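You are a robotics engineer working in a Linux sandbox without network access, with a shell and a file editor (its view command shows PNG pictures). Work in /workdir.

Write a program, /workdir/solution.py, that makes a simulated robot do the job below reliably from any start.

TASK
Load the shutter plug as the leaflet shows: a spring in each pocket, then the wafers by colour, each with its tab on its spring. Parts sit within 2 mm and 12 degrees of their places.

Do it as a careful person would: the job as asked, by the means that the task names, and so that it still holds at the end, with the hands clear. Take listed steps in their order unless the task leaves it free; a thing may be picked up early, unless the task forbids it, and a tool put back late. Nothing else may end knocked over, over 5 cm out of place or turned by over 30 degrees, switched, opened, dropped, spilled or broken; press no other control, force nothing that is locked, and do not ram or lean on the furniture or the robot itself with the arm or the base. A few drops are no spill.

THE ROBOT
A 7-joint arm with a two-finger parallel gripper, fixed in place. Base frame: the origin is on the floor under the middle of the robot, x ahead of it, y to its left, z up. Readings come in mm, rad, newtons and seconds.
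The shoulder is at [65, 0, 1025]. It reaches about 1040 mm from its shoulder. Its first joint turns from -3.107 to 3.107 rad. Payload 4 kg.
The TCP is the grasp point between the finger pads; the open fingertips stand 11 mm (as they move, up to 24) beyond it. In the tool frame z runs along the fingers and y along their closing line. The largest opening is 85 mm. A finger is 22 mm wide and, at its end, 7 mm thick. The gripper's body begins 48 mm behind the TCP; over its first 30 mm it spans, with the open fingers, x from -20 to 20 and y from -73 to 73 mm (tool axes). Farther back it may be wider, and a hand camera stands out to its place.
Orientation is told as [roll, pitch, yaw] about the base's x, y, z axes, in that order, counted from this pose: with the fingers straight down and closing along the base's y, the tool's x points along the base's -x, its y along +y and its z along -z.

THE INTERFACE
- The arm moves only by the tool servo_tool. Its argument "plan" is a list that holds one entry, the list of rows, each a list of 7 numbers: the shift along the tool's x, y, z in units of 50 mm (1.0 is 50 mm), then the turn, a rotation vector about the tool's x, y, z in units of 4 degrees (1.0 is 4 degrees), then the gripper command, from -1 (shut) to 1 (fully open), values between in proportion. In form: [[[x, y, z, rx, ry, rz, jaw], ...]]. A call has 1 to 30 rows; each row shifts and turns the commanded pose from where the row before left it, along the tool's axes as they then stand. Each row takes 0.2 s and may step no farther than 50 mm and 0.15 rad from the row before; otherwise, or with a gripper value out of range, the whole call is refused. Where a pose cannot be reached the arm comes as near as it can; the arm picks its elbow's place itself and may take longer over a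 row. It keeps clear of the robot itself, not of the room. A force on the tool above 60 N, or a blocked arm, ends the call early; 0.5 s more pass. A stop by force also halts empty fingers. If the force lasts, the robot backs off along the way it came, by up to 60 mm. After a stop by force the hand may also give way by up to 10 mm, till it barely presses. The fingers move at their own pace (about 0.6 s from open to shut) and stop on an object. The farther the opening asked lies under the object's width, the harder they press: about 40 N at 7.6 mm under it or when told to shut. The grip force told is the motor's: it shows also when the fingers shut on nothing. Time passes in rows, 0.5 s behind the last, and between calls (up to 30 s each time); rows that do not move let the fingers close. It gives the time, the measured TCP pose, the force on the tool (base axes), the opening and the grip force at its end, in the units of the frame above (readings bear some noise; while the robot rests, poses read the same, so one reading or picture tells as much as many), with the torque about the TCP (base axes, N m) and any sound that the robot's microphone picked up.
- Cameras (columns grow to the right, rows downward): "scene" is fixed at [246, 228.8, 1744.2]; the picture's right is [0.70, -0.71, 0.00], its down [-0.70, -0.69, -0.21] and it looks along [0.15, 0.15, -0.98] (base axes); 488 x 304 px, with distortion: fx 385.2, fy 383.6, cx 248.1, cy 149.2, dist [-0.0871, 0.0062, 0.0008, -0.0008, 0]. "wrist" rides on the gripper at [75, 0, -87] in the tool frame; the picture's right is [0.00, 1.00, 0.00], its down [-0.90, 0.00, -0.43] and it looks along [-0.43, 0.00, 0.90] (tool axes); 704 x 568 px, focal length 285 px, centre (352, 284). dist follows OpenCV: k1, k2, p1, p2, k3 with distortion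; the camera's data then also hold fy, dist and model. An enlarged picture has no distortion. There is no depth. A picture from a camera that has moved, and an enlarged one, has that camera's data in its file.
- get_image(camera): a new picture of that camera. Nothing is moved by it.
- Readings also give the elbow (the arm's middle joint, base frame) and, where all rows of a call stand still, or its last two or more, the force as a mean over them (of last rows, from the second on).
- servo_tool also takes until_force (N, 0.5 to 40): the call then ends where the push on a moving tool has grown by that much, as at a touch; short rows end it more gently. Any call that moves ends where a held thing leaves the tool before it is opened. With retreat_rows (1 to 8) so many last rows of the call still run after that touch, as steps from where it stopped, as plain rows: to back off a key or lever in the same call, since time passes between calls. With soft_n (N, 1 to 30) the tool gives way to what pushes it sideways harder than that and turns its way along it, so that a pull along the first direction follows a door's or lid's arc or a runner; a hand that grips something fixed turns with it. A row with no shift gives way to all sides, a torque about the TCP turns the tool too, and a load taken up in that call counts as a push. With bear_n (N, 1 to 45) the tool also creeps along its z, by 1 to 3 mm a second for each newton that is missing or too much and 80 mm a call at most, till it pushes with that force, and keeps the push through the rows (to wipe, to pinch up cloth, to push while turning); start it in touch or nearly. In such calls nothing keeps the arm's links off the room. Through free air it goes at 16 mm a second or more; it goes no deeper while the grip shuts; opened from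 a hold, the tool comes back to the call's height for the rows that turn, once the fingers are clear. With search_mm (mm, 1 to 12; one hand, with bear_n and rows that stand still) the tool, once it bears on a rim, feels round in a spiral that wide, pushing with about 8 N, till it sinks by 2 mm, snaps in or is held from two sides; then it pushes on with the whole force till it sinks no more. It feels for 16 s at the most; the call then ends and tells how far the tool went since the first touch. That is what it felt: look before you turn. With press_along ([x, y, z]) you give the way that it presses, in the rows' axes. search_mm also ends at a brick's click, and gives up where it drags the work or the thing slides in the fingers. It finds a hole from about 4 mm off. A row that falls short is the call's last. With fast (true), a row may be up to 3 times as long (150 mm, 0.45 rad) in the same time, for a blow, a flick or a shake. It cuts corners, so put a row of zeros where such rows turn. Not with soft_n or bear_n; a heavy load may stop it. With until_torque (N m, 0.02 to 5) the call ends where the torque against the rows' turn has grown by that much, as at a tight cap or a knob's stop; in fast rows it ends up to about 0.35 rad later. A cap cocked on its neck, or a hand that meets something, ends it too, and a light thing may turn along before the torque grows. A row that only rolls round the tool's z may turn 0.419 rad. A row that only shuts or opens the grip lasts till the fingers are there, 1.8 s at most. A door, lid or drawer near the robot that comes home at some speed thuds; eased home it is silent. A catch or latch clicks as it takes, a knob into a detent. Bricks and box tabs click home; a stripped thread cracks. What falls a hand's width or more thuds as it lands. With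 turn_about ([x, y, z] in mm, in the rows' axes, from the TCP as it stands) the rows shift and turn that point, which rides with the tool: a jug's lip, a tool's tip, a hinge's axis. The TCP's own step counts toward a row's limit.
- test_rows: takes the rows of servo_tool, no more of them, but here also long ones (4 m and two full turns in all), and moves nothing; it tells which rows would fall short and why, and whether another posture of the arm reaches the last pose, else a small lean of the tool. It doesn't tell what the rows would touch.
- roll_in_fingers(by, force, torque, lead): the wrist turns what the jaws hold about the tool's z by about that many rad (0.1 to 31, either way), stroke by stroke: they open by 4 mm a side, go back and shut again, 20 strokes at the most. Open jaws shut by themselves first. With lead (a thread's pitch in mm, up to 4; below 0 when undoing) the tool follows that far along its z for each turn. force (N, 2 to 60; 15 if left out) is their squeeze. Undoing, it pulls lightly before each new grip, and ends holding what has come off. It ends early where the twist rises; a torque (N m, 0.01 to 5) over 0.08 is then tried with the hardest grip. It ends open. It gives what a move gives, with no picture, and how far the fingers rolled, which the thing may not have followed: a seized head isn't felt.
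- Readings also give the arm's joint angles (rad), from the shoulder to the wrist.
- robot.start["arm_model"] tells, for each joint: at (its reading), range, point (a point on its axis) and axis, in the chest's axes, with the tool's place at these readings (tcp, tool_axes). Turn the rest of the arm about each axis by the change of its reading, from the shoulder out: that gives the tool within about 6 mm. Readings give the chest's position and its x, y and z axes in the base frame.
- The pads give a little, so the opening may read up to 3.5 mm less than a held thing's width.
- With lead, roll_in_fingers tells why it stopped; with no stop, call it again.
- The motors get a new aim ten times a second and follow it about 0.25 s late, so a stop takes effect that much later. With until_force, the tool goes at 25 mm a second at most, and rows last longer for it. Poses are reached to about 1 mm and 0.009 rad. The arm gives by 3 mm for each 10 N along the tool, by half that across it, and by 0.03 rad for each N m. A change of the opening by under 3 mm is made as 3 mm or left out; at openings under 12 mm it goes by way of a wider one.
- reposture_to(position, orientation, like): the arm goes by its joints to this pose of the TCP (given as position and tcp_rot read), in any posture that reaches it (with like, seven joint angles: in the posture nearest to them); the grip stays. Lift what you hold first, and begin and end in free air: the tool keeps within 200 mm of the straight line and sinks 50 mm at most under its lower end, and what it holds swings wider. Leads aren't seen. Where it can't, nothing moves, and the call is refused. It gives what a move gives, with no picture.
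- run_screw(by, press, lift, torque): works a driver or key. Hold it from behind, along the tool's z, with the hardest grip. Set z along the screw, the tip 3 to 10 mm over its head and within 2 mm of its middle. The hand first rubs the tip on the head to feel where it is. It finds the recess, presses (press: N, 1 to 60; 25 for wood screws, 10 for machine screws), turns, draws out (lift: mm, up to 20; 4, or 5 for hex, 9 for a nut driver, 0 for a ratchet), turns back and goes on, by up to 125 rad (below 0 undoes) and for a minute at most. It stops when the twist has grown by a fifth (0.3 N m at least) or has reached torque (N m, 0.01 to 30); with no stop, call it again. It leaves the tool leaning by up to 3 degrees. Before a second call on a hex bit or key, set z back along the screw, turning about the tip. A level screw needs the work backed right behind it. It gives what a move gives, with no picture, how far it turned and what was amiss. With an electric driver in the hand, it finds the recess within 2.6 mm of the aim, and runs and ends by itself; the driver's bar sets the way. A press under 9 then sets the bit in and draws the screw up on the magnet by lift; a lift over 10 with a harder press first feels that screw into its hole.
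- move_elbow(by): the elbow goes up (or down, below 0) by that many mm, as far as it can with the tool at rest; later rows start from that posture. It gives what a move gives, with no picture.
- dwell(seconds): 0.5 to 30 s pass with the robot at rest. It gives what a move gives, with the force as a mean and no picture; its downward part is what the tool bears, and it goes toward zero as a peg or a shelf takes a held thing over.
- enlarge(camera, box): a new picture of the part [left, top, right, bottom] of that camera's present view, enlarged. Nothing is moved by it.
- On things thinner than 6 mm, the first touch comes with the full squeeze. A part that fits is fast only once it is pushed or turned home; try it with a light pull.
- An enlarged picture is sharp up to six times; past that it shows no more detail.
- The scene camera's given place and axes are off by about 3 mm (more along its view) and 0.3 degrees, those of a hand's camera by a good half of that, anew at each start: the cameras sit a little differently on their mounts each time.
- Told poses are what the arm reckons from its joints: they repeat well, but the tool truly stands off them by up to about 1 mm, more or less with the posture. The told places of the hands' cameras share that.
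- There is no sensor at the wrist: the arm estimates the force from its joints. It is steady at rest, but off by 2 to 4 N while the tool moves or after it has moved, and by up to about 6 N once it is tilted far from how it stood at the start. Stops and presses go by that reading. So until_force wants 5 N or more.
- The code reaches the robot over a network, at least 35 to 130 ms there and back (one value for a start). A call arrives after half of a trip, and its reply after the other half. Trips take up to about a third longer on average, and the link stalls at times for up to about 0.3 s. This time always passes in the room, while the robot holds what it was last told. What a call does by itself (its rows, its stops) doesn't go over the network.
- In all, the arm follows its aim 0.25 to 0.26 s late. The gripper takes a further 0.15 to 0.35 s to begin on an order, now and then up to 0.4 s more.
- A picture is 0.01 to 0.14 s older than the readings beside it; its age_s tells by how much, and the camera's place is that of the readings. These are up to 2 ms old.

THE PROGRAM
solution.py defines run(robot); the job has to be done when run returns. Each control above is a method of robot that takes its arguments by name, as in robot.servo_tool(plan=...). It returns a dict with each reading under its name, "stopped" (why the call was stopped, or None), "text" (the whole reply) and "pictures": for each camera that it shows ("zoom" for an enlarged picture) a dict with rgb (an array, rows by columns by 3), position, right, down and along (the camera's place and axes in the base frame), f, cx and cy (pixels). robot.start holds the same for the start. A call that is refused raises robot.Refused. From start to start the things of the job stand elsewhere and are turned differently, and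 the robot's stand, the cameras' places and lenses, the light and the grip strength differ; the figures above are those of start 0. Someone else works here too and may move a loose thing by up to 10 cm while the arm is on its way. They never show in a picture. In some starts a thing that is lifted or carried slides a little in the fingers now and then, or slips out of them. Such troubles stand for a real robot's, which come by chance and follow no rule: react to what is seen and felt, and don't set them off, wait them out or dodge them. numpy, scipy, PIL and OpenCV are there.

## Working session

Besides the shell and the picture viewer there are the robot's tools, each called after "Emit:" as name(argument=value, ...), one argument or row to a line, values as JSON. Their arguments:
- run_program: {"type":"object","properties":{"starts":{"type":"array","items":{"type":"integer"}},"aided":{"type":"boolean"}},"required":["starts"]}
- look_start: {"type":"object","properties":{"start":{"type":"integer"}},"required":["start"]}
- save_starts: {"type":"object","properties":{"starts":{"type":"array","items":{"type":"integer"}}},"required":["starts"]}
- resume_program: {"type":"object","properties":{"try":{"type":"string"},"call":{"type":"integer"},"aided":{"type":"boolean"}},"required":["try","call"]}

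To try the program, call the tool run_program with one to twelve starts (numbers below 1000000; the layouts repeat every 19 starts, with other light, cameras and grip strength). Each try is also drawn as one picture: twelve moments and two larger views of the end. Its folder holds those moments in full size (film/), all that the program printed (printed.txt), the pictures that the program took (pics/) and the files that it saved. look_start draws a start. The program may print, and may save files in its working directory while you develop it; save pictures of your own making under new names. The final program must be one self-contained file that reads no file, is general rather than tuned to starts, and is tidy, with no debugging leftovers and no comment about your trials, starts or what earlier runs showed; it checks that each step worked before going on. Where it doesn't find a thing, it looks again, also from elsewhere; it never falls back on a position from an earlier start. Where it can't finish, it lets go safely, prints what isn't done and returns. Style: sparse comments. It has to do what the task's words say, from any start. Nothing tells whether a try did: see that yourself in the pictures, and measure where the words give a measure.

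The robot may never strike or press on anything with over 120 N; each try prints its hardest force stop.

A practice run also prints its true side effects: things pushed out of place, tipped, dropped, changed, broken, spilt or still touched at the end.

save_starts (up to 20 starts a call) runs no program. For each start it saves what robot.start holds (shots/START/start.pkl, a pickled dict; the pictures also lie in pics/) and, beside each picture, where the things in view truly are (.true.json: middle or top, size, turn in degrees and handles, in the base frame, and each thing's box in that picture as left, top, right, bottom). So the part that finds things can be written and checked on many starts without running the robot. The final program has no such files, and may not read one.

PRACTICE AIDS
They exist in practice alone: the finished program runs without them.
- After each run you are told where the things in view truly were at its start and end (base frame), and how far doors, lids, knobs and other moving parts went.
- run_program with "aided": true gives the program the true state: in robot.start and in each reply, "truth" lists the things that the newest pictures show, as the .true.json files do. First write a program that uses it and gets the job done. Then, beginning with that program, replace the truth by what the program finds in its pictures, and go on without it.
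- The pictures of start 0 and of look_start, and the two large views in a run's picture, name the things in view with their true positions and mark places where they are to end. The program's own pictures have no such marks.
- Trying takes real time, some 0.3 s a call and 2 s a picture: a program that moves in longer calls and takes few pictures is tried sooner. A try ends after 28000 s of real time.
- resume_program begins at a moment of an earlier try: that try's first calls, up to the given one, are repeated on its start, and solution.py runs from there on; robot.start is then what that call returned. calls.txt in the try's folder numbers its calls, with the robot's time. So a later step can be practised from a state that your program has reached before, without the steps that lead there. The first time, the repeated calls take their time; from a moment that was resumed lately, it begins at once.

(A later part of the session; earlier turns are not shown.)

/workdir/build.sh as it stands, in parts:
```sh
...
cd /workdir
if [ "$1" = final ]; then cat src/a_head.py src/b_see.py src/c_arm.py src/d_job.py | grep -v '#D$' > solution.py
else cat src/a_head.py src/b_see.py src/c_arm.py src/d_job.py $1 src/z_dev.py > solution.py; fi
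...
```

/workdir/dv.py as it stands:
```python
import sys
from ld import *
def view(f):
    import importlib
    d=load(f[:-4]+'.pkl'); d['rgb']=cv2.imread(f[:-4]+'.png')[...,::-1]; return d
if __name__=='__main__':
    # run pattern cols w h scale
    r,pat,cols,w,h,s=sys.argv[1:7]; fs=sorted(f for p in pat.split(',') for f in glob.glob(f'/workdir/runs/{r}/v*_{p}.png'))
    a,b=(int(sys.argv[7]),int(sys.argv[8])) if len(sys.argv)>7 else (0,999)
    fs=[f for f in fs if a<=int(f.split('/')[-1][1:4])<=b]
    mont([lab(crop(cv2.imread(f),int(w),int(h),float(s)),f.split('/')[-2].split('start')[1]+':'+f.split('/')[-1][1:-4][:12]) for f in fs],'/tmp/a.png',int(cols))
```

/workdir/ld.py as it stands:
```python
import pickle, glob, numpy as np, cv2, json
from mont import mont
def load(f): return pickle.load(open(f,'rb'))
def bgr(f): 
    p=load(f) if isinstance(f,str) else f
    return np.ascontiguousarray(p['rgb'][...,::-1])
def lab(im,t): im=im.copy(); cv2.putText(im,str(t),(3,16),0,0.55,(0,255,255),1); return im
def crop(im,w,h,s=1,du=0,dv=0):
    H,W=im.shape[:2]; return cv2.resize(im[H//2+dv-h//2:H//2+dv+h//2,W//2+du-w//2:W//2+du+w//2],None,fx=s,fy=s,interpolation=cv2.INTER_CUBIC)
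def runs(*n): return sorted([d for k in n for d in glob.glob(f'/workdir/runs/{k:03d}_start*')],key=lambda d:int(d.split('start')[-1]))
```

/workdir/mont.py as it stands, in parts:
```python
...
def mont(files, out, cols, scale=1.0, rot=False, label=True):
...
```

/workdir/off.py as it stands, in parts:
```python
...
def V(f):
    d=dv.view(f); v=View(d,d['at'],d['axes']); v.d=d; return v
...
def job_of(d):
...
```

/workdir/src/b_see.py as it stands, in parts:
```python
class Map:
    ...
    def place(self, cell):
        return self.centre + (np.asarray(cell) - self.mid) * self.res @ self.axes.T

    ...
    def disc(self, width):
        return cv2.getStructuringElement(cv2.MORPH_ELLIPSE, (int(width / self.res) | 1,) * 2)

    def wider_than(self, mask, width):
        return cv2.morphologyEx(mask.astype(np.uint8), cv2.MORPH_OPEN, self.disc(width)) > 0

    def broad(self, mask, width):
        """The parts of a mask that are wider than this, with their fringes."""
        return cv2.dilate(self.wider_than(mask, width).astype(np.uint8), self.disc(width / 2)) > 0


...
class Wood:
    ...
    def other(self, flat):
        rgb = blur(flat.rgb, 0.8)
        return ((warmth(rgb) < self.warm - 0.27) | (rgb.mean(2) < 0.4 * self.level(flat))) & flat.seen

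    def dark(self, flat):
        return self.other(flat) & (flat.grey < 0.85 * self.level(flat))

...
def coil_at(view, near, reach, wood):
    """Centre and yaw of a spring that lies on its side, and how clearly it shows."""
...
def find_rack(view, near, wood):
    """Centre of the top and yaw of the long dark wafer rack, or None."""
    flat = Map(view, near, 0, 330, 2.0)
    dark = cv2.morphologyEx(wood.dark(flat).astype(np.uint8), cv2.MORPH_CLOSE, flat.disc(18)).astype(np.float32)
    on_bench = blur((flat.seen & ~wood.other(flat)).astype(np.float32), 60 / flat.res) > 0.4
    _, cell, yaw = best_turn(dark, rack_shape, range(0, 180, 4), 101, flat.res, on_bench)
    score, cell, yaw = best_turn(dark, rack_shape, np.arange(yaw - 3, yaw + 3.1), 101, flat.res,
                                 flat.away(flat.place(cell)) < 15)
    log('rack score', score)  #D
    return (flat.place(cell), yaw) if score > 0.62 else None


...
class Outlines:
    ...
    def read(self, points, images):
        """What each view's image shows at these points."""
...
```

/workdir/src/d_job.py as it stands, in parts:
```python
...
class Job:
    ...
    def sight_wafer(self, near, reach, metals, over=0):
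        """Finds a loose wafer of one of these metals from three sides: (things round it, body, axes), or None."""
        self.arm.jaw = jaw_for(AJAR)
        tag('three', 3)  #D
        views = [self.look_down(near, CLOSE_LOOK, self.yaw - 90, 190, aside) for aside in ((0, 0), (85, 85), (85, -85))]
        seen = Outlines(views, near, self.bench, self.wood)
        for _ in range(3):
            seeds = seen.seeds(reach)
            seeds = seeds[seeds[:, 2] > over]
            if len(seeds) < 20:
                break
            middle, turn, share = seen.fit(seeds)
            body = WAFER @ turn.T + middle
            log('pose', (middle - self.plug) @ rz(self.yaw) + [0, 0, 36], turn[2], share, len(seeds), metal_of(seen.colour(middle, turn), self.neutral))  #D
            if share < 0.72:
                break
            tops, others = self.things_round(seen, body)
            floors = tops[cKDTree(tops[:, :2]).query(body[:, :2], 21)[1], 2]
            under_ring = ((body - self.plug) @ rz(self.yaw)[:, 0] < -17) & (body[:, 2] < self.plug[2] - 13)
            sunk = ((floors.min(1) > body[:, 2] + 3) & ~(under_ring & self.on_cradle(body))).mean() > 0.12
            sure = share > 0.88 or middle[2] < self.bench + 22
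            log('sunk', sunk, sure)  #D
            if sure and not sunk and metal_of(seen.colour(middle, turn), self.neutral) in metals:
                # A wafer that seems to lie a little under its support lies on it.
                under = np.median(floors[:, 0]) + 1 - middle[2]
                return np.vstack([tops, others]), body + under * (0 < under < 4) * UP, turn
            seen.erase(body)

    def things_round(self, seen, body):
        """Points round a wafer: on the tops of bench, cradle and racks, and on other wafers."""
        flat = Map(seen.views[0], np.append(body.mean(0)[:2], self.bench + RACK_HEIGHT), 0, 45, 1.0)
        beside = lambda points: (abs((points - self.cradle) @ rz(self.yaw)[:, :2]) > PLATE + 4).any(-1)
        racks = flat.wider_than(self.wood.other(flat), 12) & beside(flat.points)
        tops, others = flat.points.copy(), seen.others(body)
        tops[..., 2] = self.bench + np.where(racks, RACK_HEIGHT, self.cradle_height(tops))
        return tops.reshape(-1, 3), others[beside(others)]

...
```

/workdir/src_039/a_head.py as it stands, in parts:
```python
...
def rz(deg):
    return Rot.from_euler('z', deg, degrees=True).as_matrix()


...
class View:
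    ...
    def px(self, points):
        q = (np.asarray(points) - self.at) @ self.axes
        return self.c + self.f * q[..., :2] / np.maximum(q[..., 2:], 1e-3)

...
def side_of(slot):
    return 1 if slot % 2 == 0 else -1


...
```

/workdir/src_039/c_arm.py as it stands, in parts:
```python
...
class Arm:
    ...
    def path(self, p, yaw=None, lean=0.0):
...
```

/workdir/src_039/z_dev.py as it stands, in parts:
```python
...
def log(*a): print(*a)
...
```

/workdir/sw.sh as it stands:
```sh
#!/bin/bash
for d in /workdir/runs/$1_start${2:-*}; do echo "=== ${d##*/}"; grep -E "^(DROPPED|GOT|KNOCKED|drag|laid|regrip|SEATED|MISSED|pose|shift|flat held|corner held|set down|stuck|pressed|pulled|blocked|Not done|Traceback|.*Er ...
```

```bash
cd /workdir && python3 - <<'E'
p='src/d_job.py'; s=open(p).read()
def rep(a,b,n=1):
    global s
    assert s.count(a)==n,(a,s.count(a)); s=s.replace(a,b)
rep("        racks = flat.wider_than(self.wood.other(flat), 12) & beside(flat.points)\n",
"        racks = flat.wider_than(flat.closed(flat.wider_than(self.wood.other(flat), 8), 16), 12) & beside(flat.points)\n")
rep("sure = share > 0.88 or","sure = share > 0.9 or")
open(p,'w').write(s)
p='src/b_see.py'; s=open(p).read()
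rep('''    def broad(self''','''    def closed(self, mask, width):
        return cv2.morphologyEx(mask.astype(np.uint8), cv2.MORPH_CLOSE, self.disc(width)) > 0

    def broad(self''')
rep("    dark = cv2.morphologyEx(wood.dark(flat).astype(np.uint8), cv2.MORPH_CLOSE, flat.disc(18)).astype(np.float32)\n","    dark = flat.closed(wood.dark(flat), 18).astype(np.float32)\n")
open(p,'w').write(s)
E
cat > src/x_stick.py <<'E'

_seat = Job.seat_wafer
def seat(self, slot, held):
    if not hasattr(self, 'rng'): self.rng, self.done = np.random.default_rng(int(abs(self.plug[0] * 1000))), set()
    off = 0 if slot in self.done else self.rng.choice([0.7, 1.0, 1.3])
    self.done.add(slot)
    log('KNOCKED offset', slot, off)
    _seat(self, slot, held - [off * side_of(slot), 0, 0])
    log('SEATED', slot, self.arm.reply['t'])
Job.seat_wafer = seat
E
./build.sh src/x_stick.py; sed -i 's/|stuck|/|stuck|levered|/' sw.sh; sed -i 's/Pool(8)/Pool(2)/' t_three.py; (timeout 550 python3 t_three.py '039_start109' '039_start114' '036_*' 2>&1 | sed -E 's/ +/ /g' | awk '!/\[ ?-?[0-9.]+ -(9|10|14)[0-9]\.[0-9]* 1[012]\./' | cut -c1-200 | head -100)
```

```text
1698 solution.py
109 v058 FOUND [ 10.21 -139.06 20.84] [-0.02 -0.04 -1. ] 1.00 1292 brass | sunk False True
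109 v122 - [ 5.9 -15.82 24.34] [ 0. -0.99 0.17] 0.51 98 steel
109 v135 - [ 6.82 -16.04 17.63] [-0.18 -0.98 -0.06] 0.49 87 steel
109 v152 FOUND [ -98.89 -150.86 11.54] [-0.02 1. 0.03] 1.00 475 brass | sunk False True
109 v173 P - [-10.8 0.36 44.1 ] [0.19 0.31 0.93] 0.85 2911 steel | sunk True False | [21.08 -3.31 38.12] [-0.93 0.24 0.28] 0.70 720 steel
109 v176 - [ 18.3 -38.75 8.78] [-0.89 0.39 -0.23] 0.70 102 steel
109 v179 FOUND [ 20.88 -39.7 6.31] [-0.13 -0.51 0.85] 0.83 412 steel | sunk False True
109 v216 P - [-10.74 0.48 43.85] [0.2 0.29 0.94] 0.86 3191 steel | sunk True False | [12.23 1.19 44.41] [ 0.24 0.3 -0.93] 0.74 781 steel | sunk True False | [ 5.8 -15.26 29.71] [ 0.9 -0.14 0.41] 0.76 
109 v219 - [ 0.76 -5.08 19.55] [0.18 0.97 0.14] 0.57 89 steel
114 v048 FOUND [168.45 -8.21 29.08] [0.34 0.94 0.06] 0.94 540 brass | sunk False True
114 v054 FOUND [ 18.54 -91.95 7.15] [-0.98 0.18 -0.06] 1.00 165 brass | sunk False True
114 v104 P - [-11.49 2.23 46.13] [-0.2 -0.13 -0.97] 0.84 2406 steel | sunk True False | [19.86 -2.49 38.15] [-0.94 0.25 0.25] 0.70 540 steel
114 v115 P - [-10.76 1.97 45.03] [-0.25 -0.05 -0.97] 0.83 2505 steel | sunk True False | [19.98 -2.79 38.03] [-0.93 0.24 0.27] 0.71 555 steel
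114 v126 P - [-11.79 0.8 44.51] [0.25 0.02 0.97] 0.83 2391 steel | sunk True False | [ 9.25 5.37 48.34] [0.35 0.91 0.23] 0.68 496 steel
114 v137 P - [-11.99 1.81 45.33] [-0.22 -0. -0.98] 0.83 2447 steel | sunk True False | [19.73 -2.49 38.37] [-0.93 0.23 0.28] 0.70 574 steel
114 v148 P - [-11.69 1.48 44.59] [-0.25 -0.03 -0.97] 0.84 2439 steel | sunk True False | [19.8 -2.78 38.75] [-0.93 0.24 0.26] 0.71 565 steel
114 v191 P - [-11.68 0.71 44.55] [0.31 0.02 0.95] 0.84 2572 steel | sunk True False | [19.89 -2.73 38.09] [-0.93 0.26 0.27] 0.71 571 steel
101 v057 - [ 33.54 -141.4 28.79] [-0.33 -0.92 -0.23] 0.65 57 steel
101 v060 - [ 84.55 -156.7 23.26] [0.2 0.98 0.04] 0.83 59 steel | sunk True False
101 v063 - [ 30.35 -141.83 23.4 ] [0.17 0.98 0.05] 0.95 382 brass | sunk True True
101 v066 - [ 138.21 -173.13 29.14] [-0.42 -0.9 -0.08] 0.84 454 steel | sunk False False
104 v067 FOUND [ 43.06 -25.18 11.03] [ 0.45 -0. 0.89] 0.87 1372 copper | sunk False True
104 v073 FOUND [ 42.96 -25.04 11.29] [0.47 0.04 0.88] 0.88 469 copper | sunk False True
104 v078 FOUND [ 43.05 -25.37 10.7 ] [ 0.43 -0. 0.9 ] 0.90 461 copper | sunk False True
104 v083 FOUND [ 43.09 -25.4 10.88] [0.43 0.02 0.9 ] 0.90 686 copper | sunk False True
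104 v089 FOUND [ 42.97 -25.13 10.94] [ 0.42 -0.03 0.91] 0.86 1379 copper | sunk False True
104 v095 FOUND [ 60.96 -22.76 4.99] [-0.49 0.22 0.84] 0.98 1241 copper | sunk False True
110 v105 - [ 157.77 -142.52 23.79] [ 0.39 0.92 -0.08] 0.88 482 copper | sunk True False
110 v113 FOUND [ 173.95 -138.56 20.29] [ 0.08 -0.02 -1. ] 0.98 3590 copper | sunk False True
110 v119 FOUND [ 157.18 -129.15 20.14] [ 0.08 -0.05 -1. ] 0.98 4248 copper | sunk False True
110 v124 FOUND [ 152.18 -143.96 20.54] [-0.04 0.01 1. ] 0.97 3606 copper | sunk False True
110 v129 FOUND [ 154.53 -165.26 17.47] [-0.07 0.07 -1. ] 0.97 3093 copper | sunk False True
110 v134 FOUND [ 169.31 -155. 17.9 ] [-0.07 0.1 -0.99] 0.98 4740 copper | sunk False True
110 v139 FOUND [ 180.91 -165.84 20.26] [ 0.03 -0. -1. ] 0.98 2957 copper | sunk False True
110 v144 FOUND [ 191.41 -156.86 19.76] [ 0.06 -0.1 -0.99] 0.99 3005 copper | sunk False True
110 v149 FOUND [ 191.69 -157.22 19.96] [ 0.04 0.01 -1. ] 0.99 2316 copper | sunk False True
110 v154 FOUND [ 173.68 -150.79 19.79] [ 0.06 0.01 -1. ] 0.98 2954 copper | sunk False True
110 v159 FOUND [ 164.9 -134.84 20.28] [ 0.04 0.05 -1. ] 0.98 3075 copper | sunk False True
110 v167 FOUND [ 164.8 -134.7 20.1] [ 0.04 0.01 -1. ] 0.98 718 copper | sunk False True
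110 v173 FOUND [ 153.59 -123.29 20.02] [-0.07 0.11 -0.99] 0.98 4052 copper | sunk False True
110 v178 FOUND [ 162.05 -139.51 20.14] [ 0.06 0. -1. ] 0.97 2684 copper | sunk False True
110 v183 FOUND [ 148.81 -127.12 19.96] [ 0.25 -0.02 -0.97] 0.98 2922 copper | sunk False True
110 v188 FOUND [ 132.44 -136.69 19.8 ] [ 0.02 0.05 -1. ] 0.99 2601 copper | sunk False True
110 v193 FOUND [ 124.91 -122.82 19.2 ] [ 0.21 -0.13 -0.97] 0.98 3349 copper | sunk False True
110 v198 FOUND [ 111.68 -112.23 19.72] [ 0.05 0.03 -1. ] 0.99 4985 copper | sunk False True
110 v203 FOUND [ 100.13 -124.83 20.13] [-0.05 0.03 1. ] 0.98 3975 copper | sunk False True
110 v208 FOUND [ 97.95 -106.68 20.69] [ 0.03 0.04 -1. ] 0.97 3022 copper | sunk False True
110 v213 FOUND [ 98.22 -89.52 20.7 ] [ 0.09 -0.01 1. ] 0.97 4201 copper | sunk False True
110 v221 FOUND [ 91.48 -71.99 19.15] [ 0.08 -0.08 0.99] 0.98 4262 copper | sunk False True
110 v227 FOUND [ 77.58 -59.21 19.97] [ 0.06 0.03 -1. ] 0.98 3562 copper | sunk False True
110 v232 FOUND [ 97.07 -56.5 20.31] [ 0.07 0.01 -1. ] 0.97 4184 copper | sunk False True
110 v237 FOUND [ 95.03 -37.04 19.94] [-0.02 0.04 -1. ] 0.99 3540 copper | sunk False True
110 v296 - [-42.95 -19.96 10.59] [-0.31 -0.91 0.29] 0.52 208 steel
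110 v315 - [-43.33 -19.98 10.28] [-0.25 -0.93 0.28] 0.53 210 steel
110 v318 - [ 2.28 -112.76 27.6 ] [-0.29 -0.96 -0.06] 0.89 572 steel | sunk False False
110 v321 - [ 25.16 -96.95 24.14] [ 0.38 0.92 -0.11] 0.87 411 brass | sunk False False
111 v056 FOUND [ 39.77 -83.31 11.2 ] [-0.04 1. 0.02] 1.00 477 copper | sunk False True
```

Emit:
run_program(
  starts=[112,115,116,117,118,119],
)

```text
start 112: the program ran to its end; ended at 686 s after 423 calls; force stops 0; side effects: none; picture: runs/040_start112/film.png
truly, at the start (base frame, mm): shutter plug middle [530.0, 424.0, 776.0], turned -45.0 degrees
truly, at the end (base frame, mm): wafer spring middle [517.0, 426.0, 778.0], turned 90.0 degrees; copper wafer middle [538.0, 419.0, 778.0], turned -45.0 degrees; wafer spring middle [526.0, 417.0, 778.0], turned 150.0 degrees; brass wafer middle [540.0, 412.0, 778.0], turned 135.0 degrees; wafer spring middle [543.0, 423.0, 778.0], turned 10.0 degrees; steel wafer middle [531.0, 421.0, 779.0], turned 135.0 degrees; wafer spring middle [533.0, 433.0, 778.0], turned 122.0 degrees; steel wafer middle [528.0, 428.0, 778.0], turned -45.0 degrees; wafer spring middle [536.0, 408.0, 778.0], turned -132.0 degrees; copper wafer middle [520.0, 437.0, 779.0], turned -45.0 degrees; wafer spring middle [524.0, 442.0, 778.0], turned -156.0 degrees; brass wafer middle [522.0, 431.0, 778.0], turned 135.0 degrees; shutter plug middle [530.0, 424.0, 776.0], turned -45.0 degrees; spring holder middle [389.0, 523.0, 750.0], turned -45.0 degrees; wafer holder middle [673.0, 293.0, 749.0], turned -26.0 degrees; leaflet middle [667.0, 680.0, 873.0], turned -55.0 degrees

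start 115: the program ran to its end; ended at 724 s after 456 calls; force stops 0; side effects: none; picture: runs/040_start115/film.png
truly, at the start (base frame, mm): brass wafer middle [490.0, 280.0, 763.0], turned -65.0 degrees; steel wafer middle [514.0, 229.0, 763.0], turned -65.0 degrees; steel wafer middle [502.0, 254.0, 763.0], turned -65.0 degrees; copper wafer middle [526.0, 204.0, 763.0], turned -65.0 degrees; brass wafer middle [478.0, 305.0, 763.0], turned -65.0 degrees; shutter plug middle [460.0, 424.0, 776.0], turned -45.0 degrees; spring holder middle [318.0, 523.0, 750.0], turned -45.0 degrees; wafer holder middle [507.0, 241.0, 749.0], turned -65.0 degrees
truly, at the end (base frame, mm): wafer spring middle [471.0, 424.0, 778.0], turned -119.0 degrees; copper wafer middle [466.0, 419.0, 778.0], turned -44.0 degrees; wafer spring middle [462.0, 433.0, 778.0], turned 134.0 degrees; brass wafer middle [469.0, 413.0, 779.0], turned 134.0 degrees; wafer spring middle [446.0, 426.0, 778.0], turned -90.0 degrees; steel wafer middle [460.0, 422.0, 778.0], turned 135.0 degrees; wafer spring middle [453.0, 442.0, 778.0], turned -159.0 degrees; steel wafer middle [457.0, 428.0, 779.0], turned -45.0 degrees; wafer spring middle [465.0, 408.0, 778.0], turned 179.0 degrees; copper wafer middle [448.0, 438.0, 778.0], turned -45.0 degrees; wafer spring middle [455.0, 417.0, 778.0], turned -84.0 degrees; brass wafer middle [451.0, 431.0, 778.0], turned 135.0 degrees; shutter plug middle [459.0, 425.0, 776.0], turned -45.0 degrees; leaflet middle [656.0, 551.0, 873.0], turned -28.0 degrees; spring holder middle [318.0, 523.0, 750.0], turned -45.0 degrees; wafer holder middle [507.0, 241.0, 749.0], turned -65.0 degrees

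start 116: the program ran to its end; ended at 1106 s after 706 calls; force stops 0; side effects: none; picture: runs/040_start116/film.png
truly, at the start (base frame, mm): copper wafer middle [683.0, 270.0, 763.0], turned -68.0 degrees; brass wafer middle [642.0, 374.0, 763.0], turned -68.0 degrees; steel wafer middle [662.0, 322.0, 763.0], turned -68.0 degrees; steel wafer middle [652.0, 348.0, 763.0], turned -68.0 degrees; copper wafer middle [673.0, 296.0, 763.0], turned -68.0 degrees; brass wafer middle [631.0, 400.0, 763.0], turned -68.0 degrees
truly, at the end (base frame, mm): wafer spring middle [507.0, 459.0, 778.0], turned 118.0 degrees; copper wafer middle [502.0, 455.0, 778.0], turned -45.0 degrees; wafer spring middle [482.0, 462.0, 778.0], turned -179.0 degrees; brass wafer middle [504.0, 448.0, 778.0], turned 135.0 degrees; wafer spring middle [500.0, 443.0, 778.0], turned 1.0 degrees; steel wafer middle [495.0, 457.0, 778.0], turned 135.0 degrees; wafer spring middle [497.0, 468.0, 778.0], turned -136.0 degrees; steel wafer middle [493.0, 464.0, 778.0], turned -45.0 degrees; wafer spring middle [488.0, 478.0, 778.0], turned 180.0 degrees; copper wafer middle [484.0, 473.0, 778.0], turned -45.0 degrees; wafer spring middle [491.0, 453.0, 778.0], turned 50.0 degrees; brass wafer middle [486.0, 466.0, 778.0], turned 135.0 degrees; shutter plug middle [494.0, 460.0, 776.0], turned -45.0 degrees; spring holder middle [354.0, 559.0, 750.0], turned -45.0 degrees; wafer holder middle [656.0, 334.0, 749.0], turned -68.0 degrees; leaflet middle [759.0, 594.0, 873.0], turned -24.0 degrees

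start 117: the program ran to its end; ended at 578 s after 387 calls; force stops 0; side effects: none; picture: runs/040_start117/film.png
truly, at the start (base frame, mm): copper wafer middle [599.0, 186.0, 763.0], turned -27.0 degrees; brass wafer middle [499.0, 237.0, 763.0], turned -27.0 degrees; steel wafer middle [549.0, 212.0, 763.0], turned -27.0 degrees; steel wafer middle [524.0, 224.0, 763.0], turned -27.0 degrees; copper wafer middle [574.0, 199.0, 763.0], turned -27.0 degrees; brass wafer middle [474.0, 249.0, 763.0], turned -27.0 degrees; spring holder middle [389.0, 453.0, 750.0], turned -45.0 degrees
truly, at the end (base frame, mm): copper wafer middle [599.0, 186.0, 763.0], turned -27.0 degrees; brass wafer middle [499.0, 237.0, 763.0], turned -27.0 degrees; steel wafer middle [549.0, 212.0, 763.0], turned -27.0 degrees; steel wafer middle [524.0, 224.0, 763.0], turned -27.0 degrees; copper wafer middle [574.0, 199.0, 763.0], turned -27.0 degrees; brass wafer middle [474.0, 249.0, 763.0], turned -27.0 degrees; wafer holder middle [536.0, 217.0, 749.0], turned -27.0 degrees

start 118: the program ran to its end; ended at 699 s after 433 calls; force stops 0; side effects: none; picture: runs/040_start118/film.png
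truly, at the start (base frame, mm): copper wafer middle [494.0, 148.0, 763.0], turned -44.0 degrees; brass wafer middle [413.0, 225.0, 763.0], turned -44.0 degrees; steel wafer middle [453.0, 187.0, 763.0], turned -44.0 degrees; copper wafer middle [474.0, 167.0, 763.0], turned -44.0 degrees; brass wafer middle [393.0, 245.0, 763.0], turned -44.0 degrees; spring holder middle [305.0, 450.0, 750.0], turned -47.0 degrees
truly, at the end (base frame, mm): wafer spring middle [472.0, 352.0, 778.0], turned 121.0 degrees; copper wafer middle [468.0, 348.0, 779.0], turned -45.0 degrees; wafer spring middle [463.0, 361.0, 778.0], turned -120.0 degrees; brass wafer middle [470.0, 341.0, 778.0], turned 135.0 degrees; wafer spring middle [454.0, 371.0, 778.0], turned -120.0 degrees; steel wafer middle [461.0, 350.0, 778.0], turned 135.0 degrees; wafer spring middle [447.0, 355.0, 778.0], turned 151.0 degrees; steel wafer middle [458.0, 357.0, 778.0], turned -45.0 degrees; wafer spring middle [466.0, 337.0, 778.0], turned 95.0 degrees; copper wafer middle [449.0, 366.0, 778.0], turned -45.0 degrees; wafer spring middle [457.0, 346.0, 778.0], turned -91.0 degrees; brass wafer middle [452.0, 360.0, 778.0], turned 135.0 degrees; shutter plug middle [460.0, 353.0, 776.0], turned -45.0 degrees; leaflet middle [559.0, 499.0, 873.0], turned -59.0 degrees; wafer holder middle [442.0, 195.0, 749.0], turned -44.0 degrees; spring holder middle [305.0, 450.0, 750.0], turned -47.0 degrees

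start 119: the program ran to its end; ended at 898 s after 558 calls; force stops 0; side effects: none; picture: runs/040_start119/film.png
truly, at the start (base frame, mm): copper wafer middle [696.0, 278.0, 763.0], turned -23.0 degrees; brass wafer middle [593.0, 322.0, 763.0], turned -23.0 degrees; steel wafer middle [645.0, 300.0, 763.0], turned -23.0 degrees; steel wafer middle [619.0, 311.0, 763.0], turned -23.0 degrees; copper wafer middle [671.0, 289.0, 763.0], turned -23.0 degrees; brass wafer middle [568.0, 333.0, 763.0], turned -23.0 degrees; shutter plug middle [566.0, 460.0, 776.0], turned -45.0 degrees; spring holder middle [424.0, 559.0, 750.0], turned -45.0 degrees; wafer holder middle [632.0, 305.0, 749.0], turned -23.0 degrees
truly, at the end (base frame, mm): wafer spring middle [568.0, 468.0, 778.0], turned 0.0 degrees; copper wafer middle [573.0, 454.0, 779.0], turned -46.0 degrees; wafer spring middle [552.0, 461.0, 778.0], turned -176.0 degrees; brass wafer middle [576.0, 448.0, 778.0], turned 136.0 degrees; wafer spring middle [571.0, 443.0, 778.0], turned 150.0 degrees; steel wafer middle [566.0, 457.0, 778.0], turned 135.0 degrees; wafer spring middle [578.0, 458.0, 778.0], turned -121.0 degrees; steel wafer middle [564.0, 463.0, 778.0], turned -45.0 degrees; wafer spring middle [559.0, 477.0, 778.0], turned 29.0 degrees; copper wafer middle [555.0, 472.0, 778.0], turned -45.0 degrees; wafer spring middle [562.0, 452.0, 778.0], turned 180.0 degrees; brass wafer middle [557.0, 466.0, 778.0], turned 135.0 degrees; shutter plug middle [565.0, 460.0, 776.0], turned -45.0 degrees; wafer holder middle [631.0, 305.0, 749.0], turned -23.0 degrees; spring holder middle [424.0, 559.0, 750.0], turned -45.0 degrees; leaflet middle [748.0, 660.0, 873.0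], turned -43.0 degrees
```

```bash
cd /workdir && for s in 112 115 116 118 119; do ./sw.sh 040 $s 110 | grep -vE "^release.*\] \[" | tr '\n' ';' | sed 's/KNOCKED/\n/g'; echo; done; ./sw.sh 040 117 200; tail -60 runs/040_start117/log.txt | cut -c1-200
```

```text
=== 040_start112;
 offset 0 0.7;release [-16.01  -0.41   1.19] 1.33;pressed 0.93;SEATED 0 369.3;
 offset 1 1.3;release [-10.08   0.65   2.78] 2.53;pressed -0.36;SEATED 1 428.4;
 offset 2 0.7;release [-3.27 -0.2   3.18] 2.43;pressed 0.23;SEATED 2 484.5;
 offset 3 1.3;release [3.67 0.92 2.01] 1.83;pressed -0.26;SEATED 3 548.0;
 offset 4 1.3;blocked at [9.64 0.99 5.51];release [ 9.61 -1.02  1.8 ] 1.73;pressed 0.53;SEATED 4 615.2;
 offset 5 0.7;release [16.5   0.77  1.77] 1.53;pressed 0.33;SEATED 5 676.9;real time 445.24;
=== 040_start115;
 offset 0 1.0;blocked at [-16.53   0.83   4.91];release [-16.88  -0.87   2.41] 2.66;pressed 0.16;SEATED 0 370.2;
 offset 1 0.7;release [-9.83  0.43  2.48] 2.26;pressed 1.26;SEATED 1 433.5;
 offset 2 1.3;blocked at [-3.44  0.29  5.38];release [-3.44 -0.84  2.58] 2.56;pressed 0.46;SEATED 2 500.5;
 offset 3 1.3;blocked at [3.15 0.67 4.62];blocked at [3.22 1.13 3.91];release [2.93 0.98 2.1 ] 2.06;pressed 0.26;SEATED 3 588.2;
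 offset 4 1.0;blocked at [9.91 0.76 5.58];release [ 9.65 -0.41  1.98] 1.76;pressed -0.13;SEATED 4 653.5;
 offset 5 0.7;release [16.62  0.29  1.85] 1.66;pressed 0.06;SEATED 5 714.8;real time 495.52;
=== 040_start116;
 offset 0 1.3;blocked at [-16.37   0.34   5.4 ];release [-16.26  -1.08   2.6 ] 2.16;pressed 1.56;SEATED 0 352.4;
 offset 1 0.7;release [-9.74  0.47  1.8 ] 1.86;pressed 0.76;SEATED 1 413.7;
 offset 2 1.0;blocked at [-2.54  0.53  5.6 ];blocked at [-3.03  0.03  6.09];blocked at [-3.26  0.1   3.7 ];blocked at [-4.   -0.19  3.69];blocked at [-2.78  0.64 10.5 ];release [-3.5  -0.78  0.5 ] 1.26;pressed 0.16;SEATED 2 537.4;
 offset 3 0.7;release [3.48 0.44 3.  ] 2.16;pressed 0.06;SEATED 3 593.1;
 offset 4 1.3;MISSED stopped in row 6: the held thing left the tool; the commanded pose is now the measured one [577.4 373.5;pose [150.03 -50.67   1.03] [-0.05  0.02  1.  ] 0.97 764 copper;shift 1.78 [-0.3  -2.22 -1.02] 14.19 -250.84 0;flat held 7.0 [-1.11 -0.5   0.07] tilt 88.63 -2.41;MISSED the fingers do not hold the wafer [564.  315.1 765.1] 17.2 [0.78, 0.99, 0.46, 1.27, -0.47, 0.98, ;pose [ 203.14 -115.56    1.41] [-0.07  0.03  1.  ] 0.96 790 copper;shift 2.04 [-0.33 -2.21 -1.39] 14.19 -251.78 0;flat held 14.0 [ 0.33  0.09 -0.03] tilt 88.08 -2.06;MISSED stopped in row 5: the held thing left the tool; the commanded pose is now the measured one [556.4 231.8;pose [ 203.39 -115.3     0.84] [0.02 0.02 1.  ] 0.96 398 copper;shift 2.15 [-0.3  -2.22 -1.01] 14.19 -250.81 0;flat held 14.0 [0.63 0.04 0.27] tilt 88.56 -2.37;MISSED stopped in row 5: the held thing left the tool; the commanded pose is now the measured one [550.8 247.9;pose [ 149.61 -127.75    1.16] [0.07 0.   1.  ] 0.96 857 copper;shift 1.84 [-0.34  2.21 -1.19] 14.16 -54.53 0;flat held 14.0 [ 0.9   0.63 -0.13] tilt 89.72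 -1.98;laid [-0.04  0.13 -0.1 ] 14.0;regrip [-0.78  0.12 -0.16] 14.0;set down [ 0.42 -0.03  0.69];pose [   0.81 -102.01   11.35] [ 0.01  1.   -0.03] 0.99 489 copper;shift 12.0 [ 1.44  1.39 -1.17] 2.50 224.21 2;flat held 2.0 [-0.26  0.4  -4.39] tilt 0.58 -2.92;set down [-0.4  -0.19  0.55];pose [   0.33 -104.85   10.65] [0.04 1.   0.03] 0.99 482 copper;
 offset 4 0;blocked at [8.99 0.43 5.04];blocked at [10.34  0.   10.43];blocked at [9.69 1.49 5.54];release [ 8.85 -0.49  2.23] 2.06;pressed -0.03;SEATED 4 1002.8;
 offset 5 1.3;blocked at [16.21  0.54  6.08];blocked at [16.    0.76  4.79];release [16.68  1.04  1.19] 1.66;pressed 0.96;SEATED 5 1096.9;real time 731.90;
=== 040_start118;
 offset 0 1.0;release [-16.59  -0.37   1.51] 1.81;stuck 4.01;levered 3.91 [-1.6, -0.4, 4.1];pressed 0.71;SEATED 0 371.9;
 offset 1 0.7;release [-9.93  0.69  2.7 ] 2.41;pressed 0.71;SEATED 1 429.9;
 offset 2 1.0;release [-2.85  0.34  1.7 ] 1.70;stuck 3.70;levered 3.80 [-1.4, -1.6, 5.7];pressed 0.30;SEATED 2 493.1;
 offset 3 1.3;release [ 3.1  -0.15  2.35] 2.21;pressed 0.91;SEATED 3 557.5;
 offset 4 1.3;blocked at [9.85 0.89 5.21];release [ 9.7  -0.78  2.71] 2.00;pressed 0.40;SEATED 4 625.6;
 offset 5 0.7;release [16.01  0.8   3.09] 2.91;pressed 0.11;SEATED 5 690.0;real time 493.43;
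=== 040_start119;set down [0.85 0.85 0.01];set down [-0.22  1.35 -0.2 ];set down [0.79 1.72 0.12];set down [0.48 0.97 0.17];
 offset 0 1.3;release [-16.39  -0.29   2.79] 1.80;pressed 0.20;SEATED 0 515.1;
 offset 1 1.0;release [-9.79  0.83  1.96] 1.60;pressed 0.80;SEATED 1 574.0;
 offset 2 1.3;blocked at [-3.06  0.69  4.9 ];blocked at [-3.69  0.05 11.4 ];blocked at [-3.38  0.55 11.4 ];blocked at [-4.12  0.33 11.39];release [-2.67 -0.17  1.59] 1.70;pressed -0.29;SEATED 2 688.2;
 offset 3 1.0;blocked at [3.1  1.25 3.91];release [3.44 0.07 1.89] 2.40;pressed -0.09;SEATED 3 766.4;
 offset 4 1.3;blocked at [10.48  0.53  4.88];release [ 9.78 -1.18  2.27] 2.00;pressed 0.10;SEATED 4 832.3;
 offset 5 0.7;release [16.51  0.44  1.81] 1.50;pressed 0.80;SEATED 5 888.5;real time 594.23;
=== 040_start117
release [-16.26   7.14   4.09] [0.1, -0.9, 0.5]
release [-3.32  7.65  4.59] [0.3, -1.3, 2.0]
release [10.21  7.7   4.84] [0.5, -1.7, -1.0]
release [-9.95 -7.18  5.3 ] [-0.5, -1.0, 0.0]
release [ 2.93 -7.    4.9 ] [0.7, -2.4, 1.3]
release [16.57 -6.92  4.79] [-0.3, -3.9, 2.2]
Not done (no further spring was found). Counted from the blue end, springs [6] and wafers [1, 2, 3, 4, 5, 6] are not in.
real time 416.70
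      [v115_tile t=510.4]
spot [  66.67 -104.32  -28.  ]
spot [  39.36 -113.89  -28.  ]
      [v116_sight t=512.5]
ring [497.82 237.48 750.71] -0.0 coil [496.88 235.28 742.51] 63 0.019
      [v117_sight t=514.1]
ring [472.95 250.1  750.71] -0.01 coil [472.16 247.67 742.51] 69 0.02
      [v118_tile t=516.7]
spot [   8.17 -306.65  -28.  ]
spot [ -35.93 -274.22  -28.  ]
      [v119_tile t=519.0]
spot [  83.04 -274.59  -28.  ]
spot [ 131.34 -303.76  -28.  ]
      [v120_tile t=520.9]
spot [ 88.62 -96.27 -28.  ]
spot [116.15 -86.93 -28.  ]
spot [  60.62 -105.13  -28.  ]
      [v121_sight t=523.0]
ring [522.16 218.85 750.71] -0.0 coil [522.15 221.85 742.51] 66 0.016
      [v122_sight t=524.7]
ring [546.95 206.22 750.71] -0.01 coil [548.22 208.83 742.51] 63 0.016
      [v123_sight t=526.5]
ring [499.85 236.06 750.71] -0.01 coil [497.88 234.33 742.51] 63 0.018
      [v124_tile t=529.6]
spot [-154.99 -274.43  -28.  ]
spot [-110.19 -306.64  -28.  ]
spot [-202.36 -301.74  -28.  ]
      [v125_tile t=533.0]
spot [  60.24 -108.49  -28.  ]
spot [115.31 -88.89 -28.  ]
spot [143.55 -81.66 -28.  ]
spot [ 87.08 -98.92 -28.  ]
      [v126_sight t=535.2]
ring [500.17 236.59 750.71] -0.0 coil [498.54 234.77 742.51] 66 0.016
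      [v127_sight t=537.0]
ring [547.13 206.31 750.71] -0.01 coil [547.44 209.24 742.51] 69 0.014
      [v128_sight t=538.6]
ring [573.33 199.54 750.71] -0.01 coil [572.97 197.24 742.51] 63 0.017
      [v129_sight t=540.5]
ring [522.71 218.86 750.71] 0.0 coil [522.93 222.11 742.51] 63 0.015
      [v130_tile t=544.3]
      [v131_tile t=546.4]
spot [-259.44 -227.82  -28.  ]
      [v132_tile t=549.1]
      [v133_tile t=553.2]
      [v134_tile t=555.4]
      [v135_tile t=557.9]
spot [ 201.52 -273.91  -28.  ]
spot [ 249.83 -303.54  -28.  ]
      [v136_tile t=561.5]
spot [-17.2   -3.95 -28.  ]
spot [ 13.37  -4.18 -28.  ]
spot [ -2.5   -3.72 -28.  ]
      [v137_tile t=564.0]
      [v138_tile t=566.5]
      [v139_tile t=569.5]
      [v140_tile t=571.7]
Not done (no further spring was found). Counted from the blue end, springs [6] and wafers [1, 2, 3, 4, 5, 6] are not in.
      [v141_missed t=573.8]
real time 416.70611023902893
```

```bash
cd /workdir && grep -nE "^(pockets|release|held|slid|follow|slot|drawn|grip|perched)|_check|_held" runs/040_start117/log.txt | cut -c1-200 | tail -32; python3 dv.py 040_start117 check,held 4 500 400 0.9 18 40
```

```text
65:slid -0.20000000000000284 [-0.29 -0.01 -0.18] 0.953551912568306
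66:pockets [ 0.2  -0.78  0.28 -0.72  0.31 -0.76] [ 0.31  0.04  0.51 -0.01  0.7   0.01] [0.61 2.83 0.   0.64 0.25 2.84]
71:grip 4 -45.001376434231474 0.0
74:held [ 6.97 -0.   29.78] 4.0
75:      [v019_held t=187.1]
76:follow [-0.07 -0.    0.22] 0.6115702479338843
77:slot 1 0 [-9.6  -9.23 13.9 ]
79:drawn [-9.39 -7.46  8.3 ]
81:release [-9.95 -7.18  5.3 ] [-0.5, -1.0, 0.0]
82:      [v020_check t=202.9]
83:slid -0.20000000000000284 [-0.24 -0.31 -0.37] 0.9726775956284153
84:pockets [ 0.26  0.16  0.27 -0.79  0.35 -0.8 ] [0.23 0.47 0.43 0.11 0.73 0.03] [0.36 0.61 0.29 0.85 0.51 3.02]
91:grip 4 -45.001376434231474 0.0
94:held [ 7.16 -0.   29.69] 4.0
95:      [v024_held t=234.5]
96:follow [-0.13 -0.23 -0.02] 0.8005464480874317
97:slot 3 0 [ 3.15 -9.19 13.7 ]
99:drawn [ 3.01 -6.79  7.6 ]
101:release [ 2.93 -7.    4.9 ] [0.7, -2.4, 1.3]
102:      [v025_check t=247.8]
103:slid -0.8000000000000007 [-0.9   0.21 -0.23] 0.9918032786885246
104:pockets [ 0.25  0.17  0.23  0.27  0.33 -0.84] [0.31 0.3  0.55 0.74 0.68 0.04] [0.32 0.56 0.32 0.47 0.58 3.  ]
107:grip 4 -45.001376434231474 0.0
110:held [ 7.74 -0.   30.4 ] 4.0
111:      [v027_held t=269.6]
112:follow [-0.05  0.38 -0.02] 0.9180327868852459
113:slot 5 0 [16.08 -9.06 13.81]
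115:drawn [16.22 -7.86  6.79]
117:release [16.57 -6.92  4.79] [-0.3, -3.9, 2.2]
118:      [v028_check t=283.9]
119:slid 0.09999999999999787 [-0.01 -0.28 -0.34] 0.9726775956284153
120:pockets [ 0.3   0.13  0.19  0.26  0.23 -0.34] [ 0.39  0.4   0.63  0.86  0.67 -0.12] [0.32 0.48 0.41 0.36 0.61 1.81]
```

View /tmp/a.png

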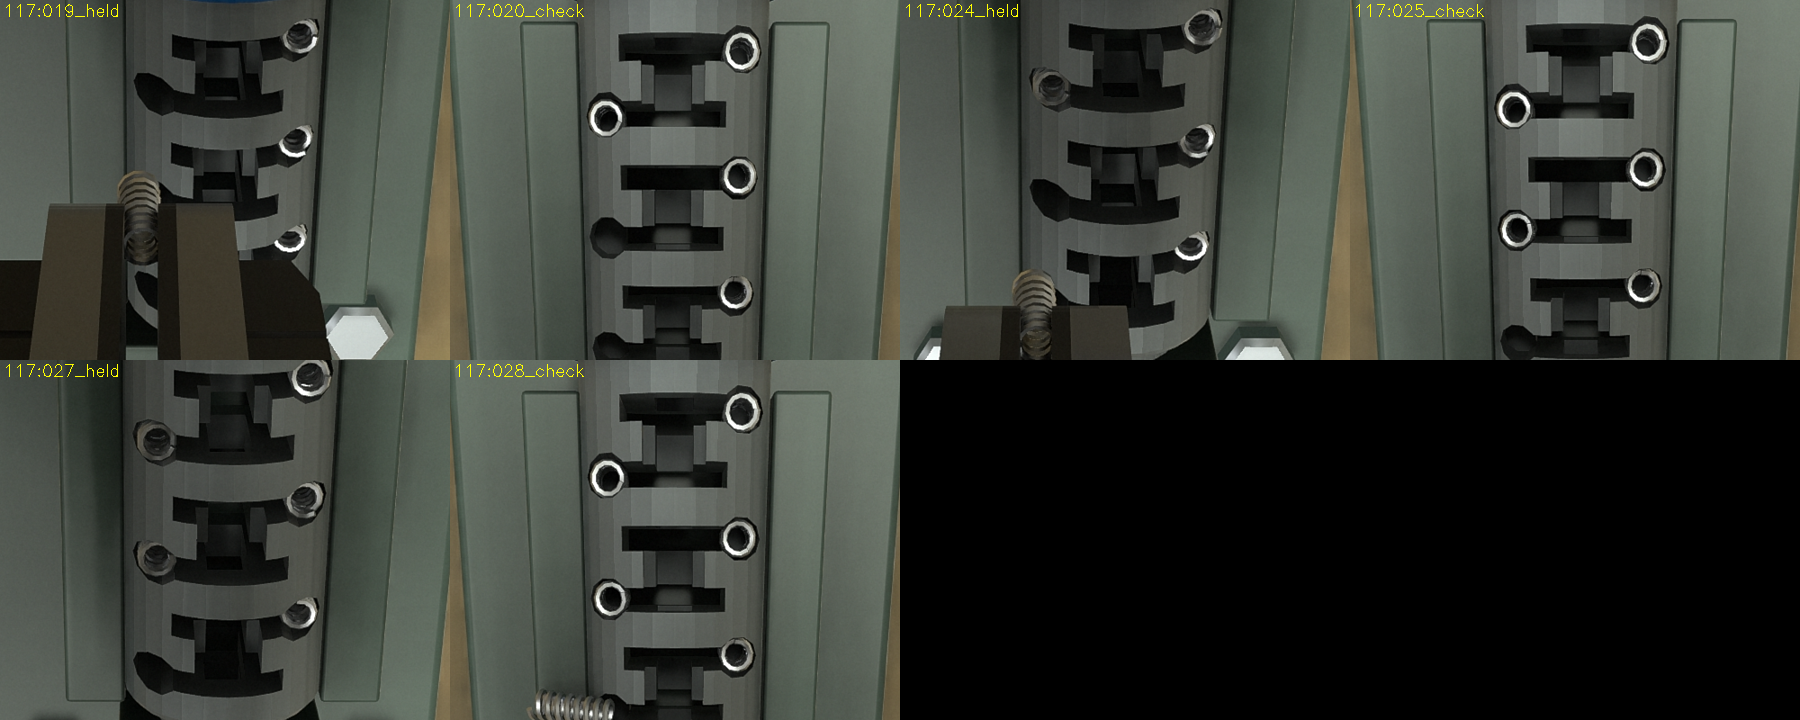

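```bash
cd /workdir && cat > t_stray.py <<'E'
import sys; sys.path.insert(0,'/workdir')
from off import *
ims=[]
for d in sorted(glob.glob('runs/040_*')+glob.glob('runs/039_*')+glob.glob('runs/036_*')):
    try: j=job_of(d)
    except Exception as e: continue
    sc=[]
    for f in sorted(glob.glob(d+'/*_check.png'))+sorted(glob.glob(d+'/*_slots.png'))[:12]:
        v=V(f); m,yaw,s=coil_at(v,j.place(3,0,4),32,j.wood)
        sc.append(s)
        if s>0.05: 
            print(f,(m-j.plug)@rz(j.yaw),yaw,round(s,3))
            im=cv2.imread(f); cv2.circle(im,tuple(int(x) for x in v.px(m)),50,(0,0,255),2); ims.append(lab(cv2.resize(im,None,fx=.6,fy=.6),f[5:-4]))
    print(d,np.round(sc,3))
mont(ims[:12],'/tmp/a.png',4)
E
python3 t_stray.py
```

```text
< truncated: earlier output is in /tmp/bash_jobs.1000/d36279b9b17a/stdout >
0.064
runs/039_start109/v132_slots.png [15.2  -6.46  4.  ] 75 0.063
runs/039_start109/v156_slots.png [11.38  6.26  4.  ] 84 0.061
runs/039_start109/v165_slots.png [15.1  -6.36  4.  ] 75 0.065
runs/039_start109/v170_slots.png [15.2  -6.25  4.  ] 78 0.065
runs/039_start109/v202_slots.png [15.2  -6.04  4.  ] 75 0.061
runs/039_start109 [0.03 0.06 0.06 0.06 0.06 0.06 0.06 0.07 0.07 0.07 0.06 0.06 0.07 0.06 0.06 0.06 0.07 0.07 0.06]
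runs/039_start112/v010_check.png [-14.96   6.59   4.  ] 75 0.058
runs/039_start112/v013_check.png [-15.28   6.69   4.  ] 78 0.06
runs/039_start112/v016_check.png [-15.7   6.9   4. ] 78 0.058
runs/039_start112/v019_check.png [-16.02   6.58   4.  ] 78 0.062
runs/039_start112/v023_check.png [-16.34   6.9    4.  ] 78 0.057
runs/039_start112/v028_check.png [-15.81   6.58   4.  ] 78 0.057
runs/039_start112/v031_slots.png [10.92  7.15  4.  ] 81 0.075
runs/039_start112/v042_slots.png [11.13  6.94  4.  ] 81 0.076
runs/039_start112/v047_slots.png [11.45  7.26  4.  ] 81 0.075
runs/039_start112/v071_slots.png [11.24  7.26  4.  ] 81 0.076
runs/039_start112/v095_slots.png [11.34  6.94  4.  ] 81 0.074
runs/039_start112/v119_slots.png [11.34  7.15  4.  ] 81 0.077
runs/039_start112/v143_slots.png [11.24  7.04  4.  ] 81 0.073
runs/039_start112/v167_slots.png [11.55  6.94  4.  ] 81 0.073
runs/039_start112/v191_slots.png [11.45  6.83  4.  ] 81 0.073
runs/039_start112/v215_slots.png [11.55  7.15  4.  ] 81 0.074
runs/039_start112/v239_slots.png [11.66  7.26  4.  ] 81 0.075
runs/039_start112/v256_slots.png [11.34  7.15  4.  ] 81 0.072
runs/039_start112 [0.03 0.06 0.06 0.06 0.06 0.06 0.06 0.07 0.08 0.07 0.08 0.07 0.08 0.07 0.07 0.07 0.07 0.07 0.07]
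runs/039_start113/v010_check.png [-15.85   5.81   4.  ] 81 0.058
runs/039_start113/v013_check.png [-15.11   6.34   4.  ] 81 0.059
runs/039_start113/v016_check.png [-15.11   6.13   4.  ] 81 0.065
runs/039_start113/v021_check.png [-15.43   6.02   4.  ] 78 0.063
runs/039_start113/v026_check.png [-15.64   6.23   4.  ] 81 0.064
runs/039_start113/v032_check.png [-15.96   6.55   4.  ] 81 0.06
runs/039_start113/v035_slots.png [11.09  6.97  4.  ] 81 0.078
runs/039_start113/v046_slots.png [10.46  6.97  4.  ] 81 0.073
runs/039_start113/v051_slots.png [10.45  6.76  4.  ] 81 0.074
runs/039_start113/v058_slots.png [10.45  6.76  4.  ] 81 0.073
runs/039_start113/v069_slots.png [10.24  6.76  4.  ] 81 0.074
runs/039_start113/v075_slots.png [10.67  6.75  4.  ] 81 0.073
runs/039_start113/v080_slots.png [10.67  6.97  4.  ] 81 0.073
runs/039_start113/v090_slots.png [10.56  6.65  4.  ] 81 0.073
runs/039_start113/v106_slots.png [10.35  6.86  4.  ] 81 0.072
runs/039_start113/v153_slots.png [10.56  6.86  4.  ] 81 0.069
runs/039_start113/v164_slots.png [10.88  6.97  4.  ] 81 0.069
runs/039_start113/v180_slots.png [10.77  6.65  4.  ] 81 0.058
runs/039_start113 [0.03 0.06 0.06 0.07 0.06 0.06 0.06 0.08 0.07 0.07 0.07 0.07 0.07 0.07 0.07 0.07 0.07 0.07 0.06]
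runs/039_start114/v010_check.png [-15.02   5.77   4.  ] 78 0.053
runs/039_start114/v016_check.png [-3.14  6.8   4.  ] 78 0.053
runs/039_start114/v019_check.png [-12.39  -6.43   4.  ] 81 0.062
runs/039_start114/v023_check.png [ 1.93 -5.51  4.  ] 51 0.056
runs/039_start114/v026_check.png [-12.18  -6.65   4.  ] 84 0.058
runs/039_start114/v029_slots.png [-2.71  6.8   4.  ] 81 0.075
runs/039_start114/v040_slots.png [10.86  6.77  4.  ] 81 0.076
runs/039_start114/v045_slots.png [10.76  6.66  4.  ] 81 0.073
runs/039_start114/v066_slots.png [-10.08 -12.8    4.  ] 45 0.103
runs/039_start114/v087_slots.png [-10.3  -16.62   4.  ] 45 0.076
runs/039_start114/v096_slots.png [ -9.98 -16.73   4.  ] 45 0.08
runs/039_start114/v101_slots.png [-10.09 -16.62   4.  ] 45 0.079
runs/039_start114/v112_slots.png [ -9.87 -16.62   4.  ] 45 0.079
runs/039_start114/v123_slots.png [ -9.98 -16.52   4.  ] 45 0.072
runs/039_start114/v134_slots.png [10.23  6.56  4.  ] 81 0.077
runs/039_start114/v145_slots.png [-10.3  -16.62   4.  ] 45 0.075
runs/039_start114/v177_slots.png [-10.09 -16.62   4.  ]
Still running in the background as job /tmp/bash_jobs.1000/d36279b9b17a (pid 13022).
```

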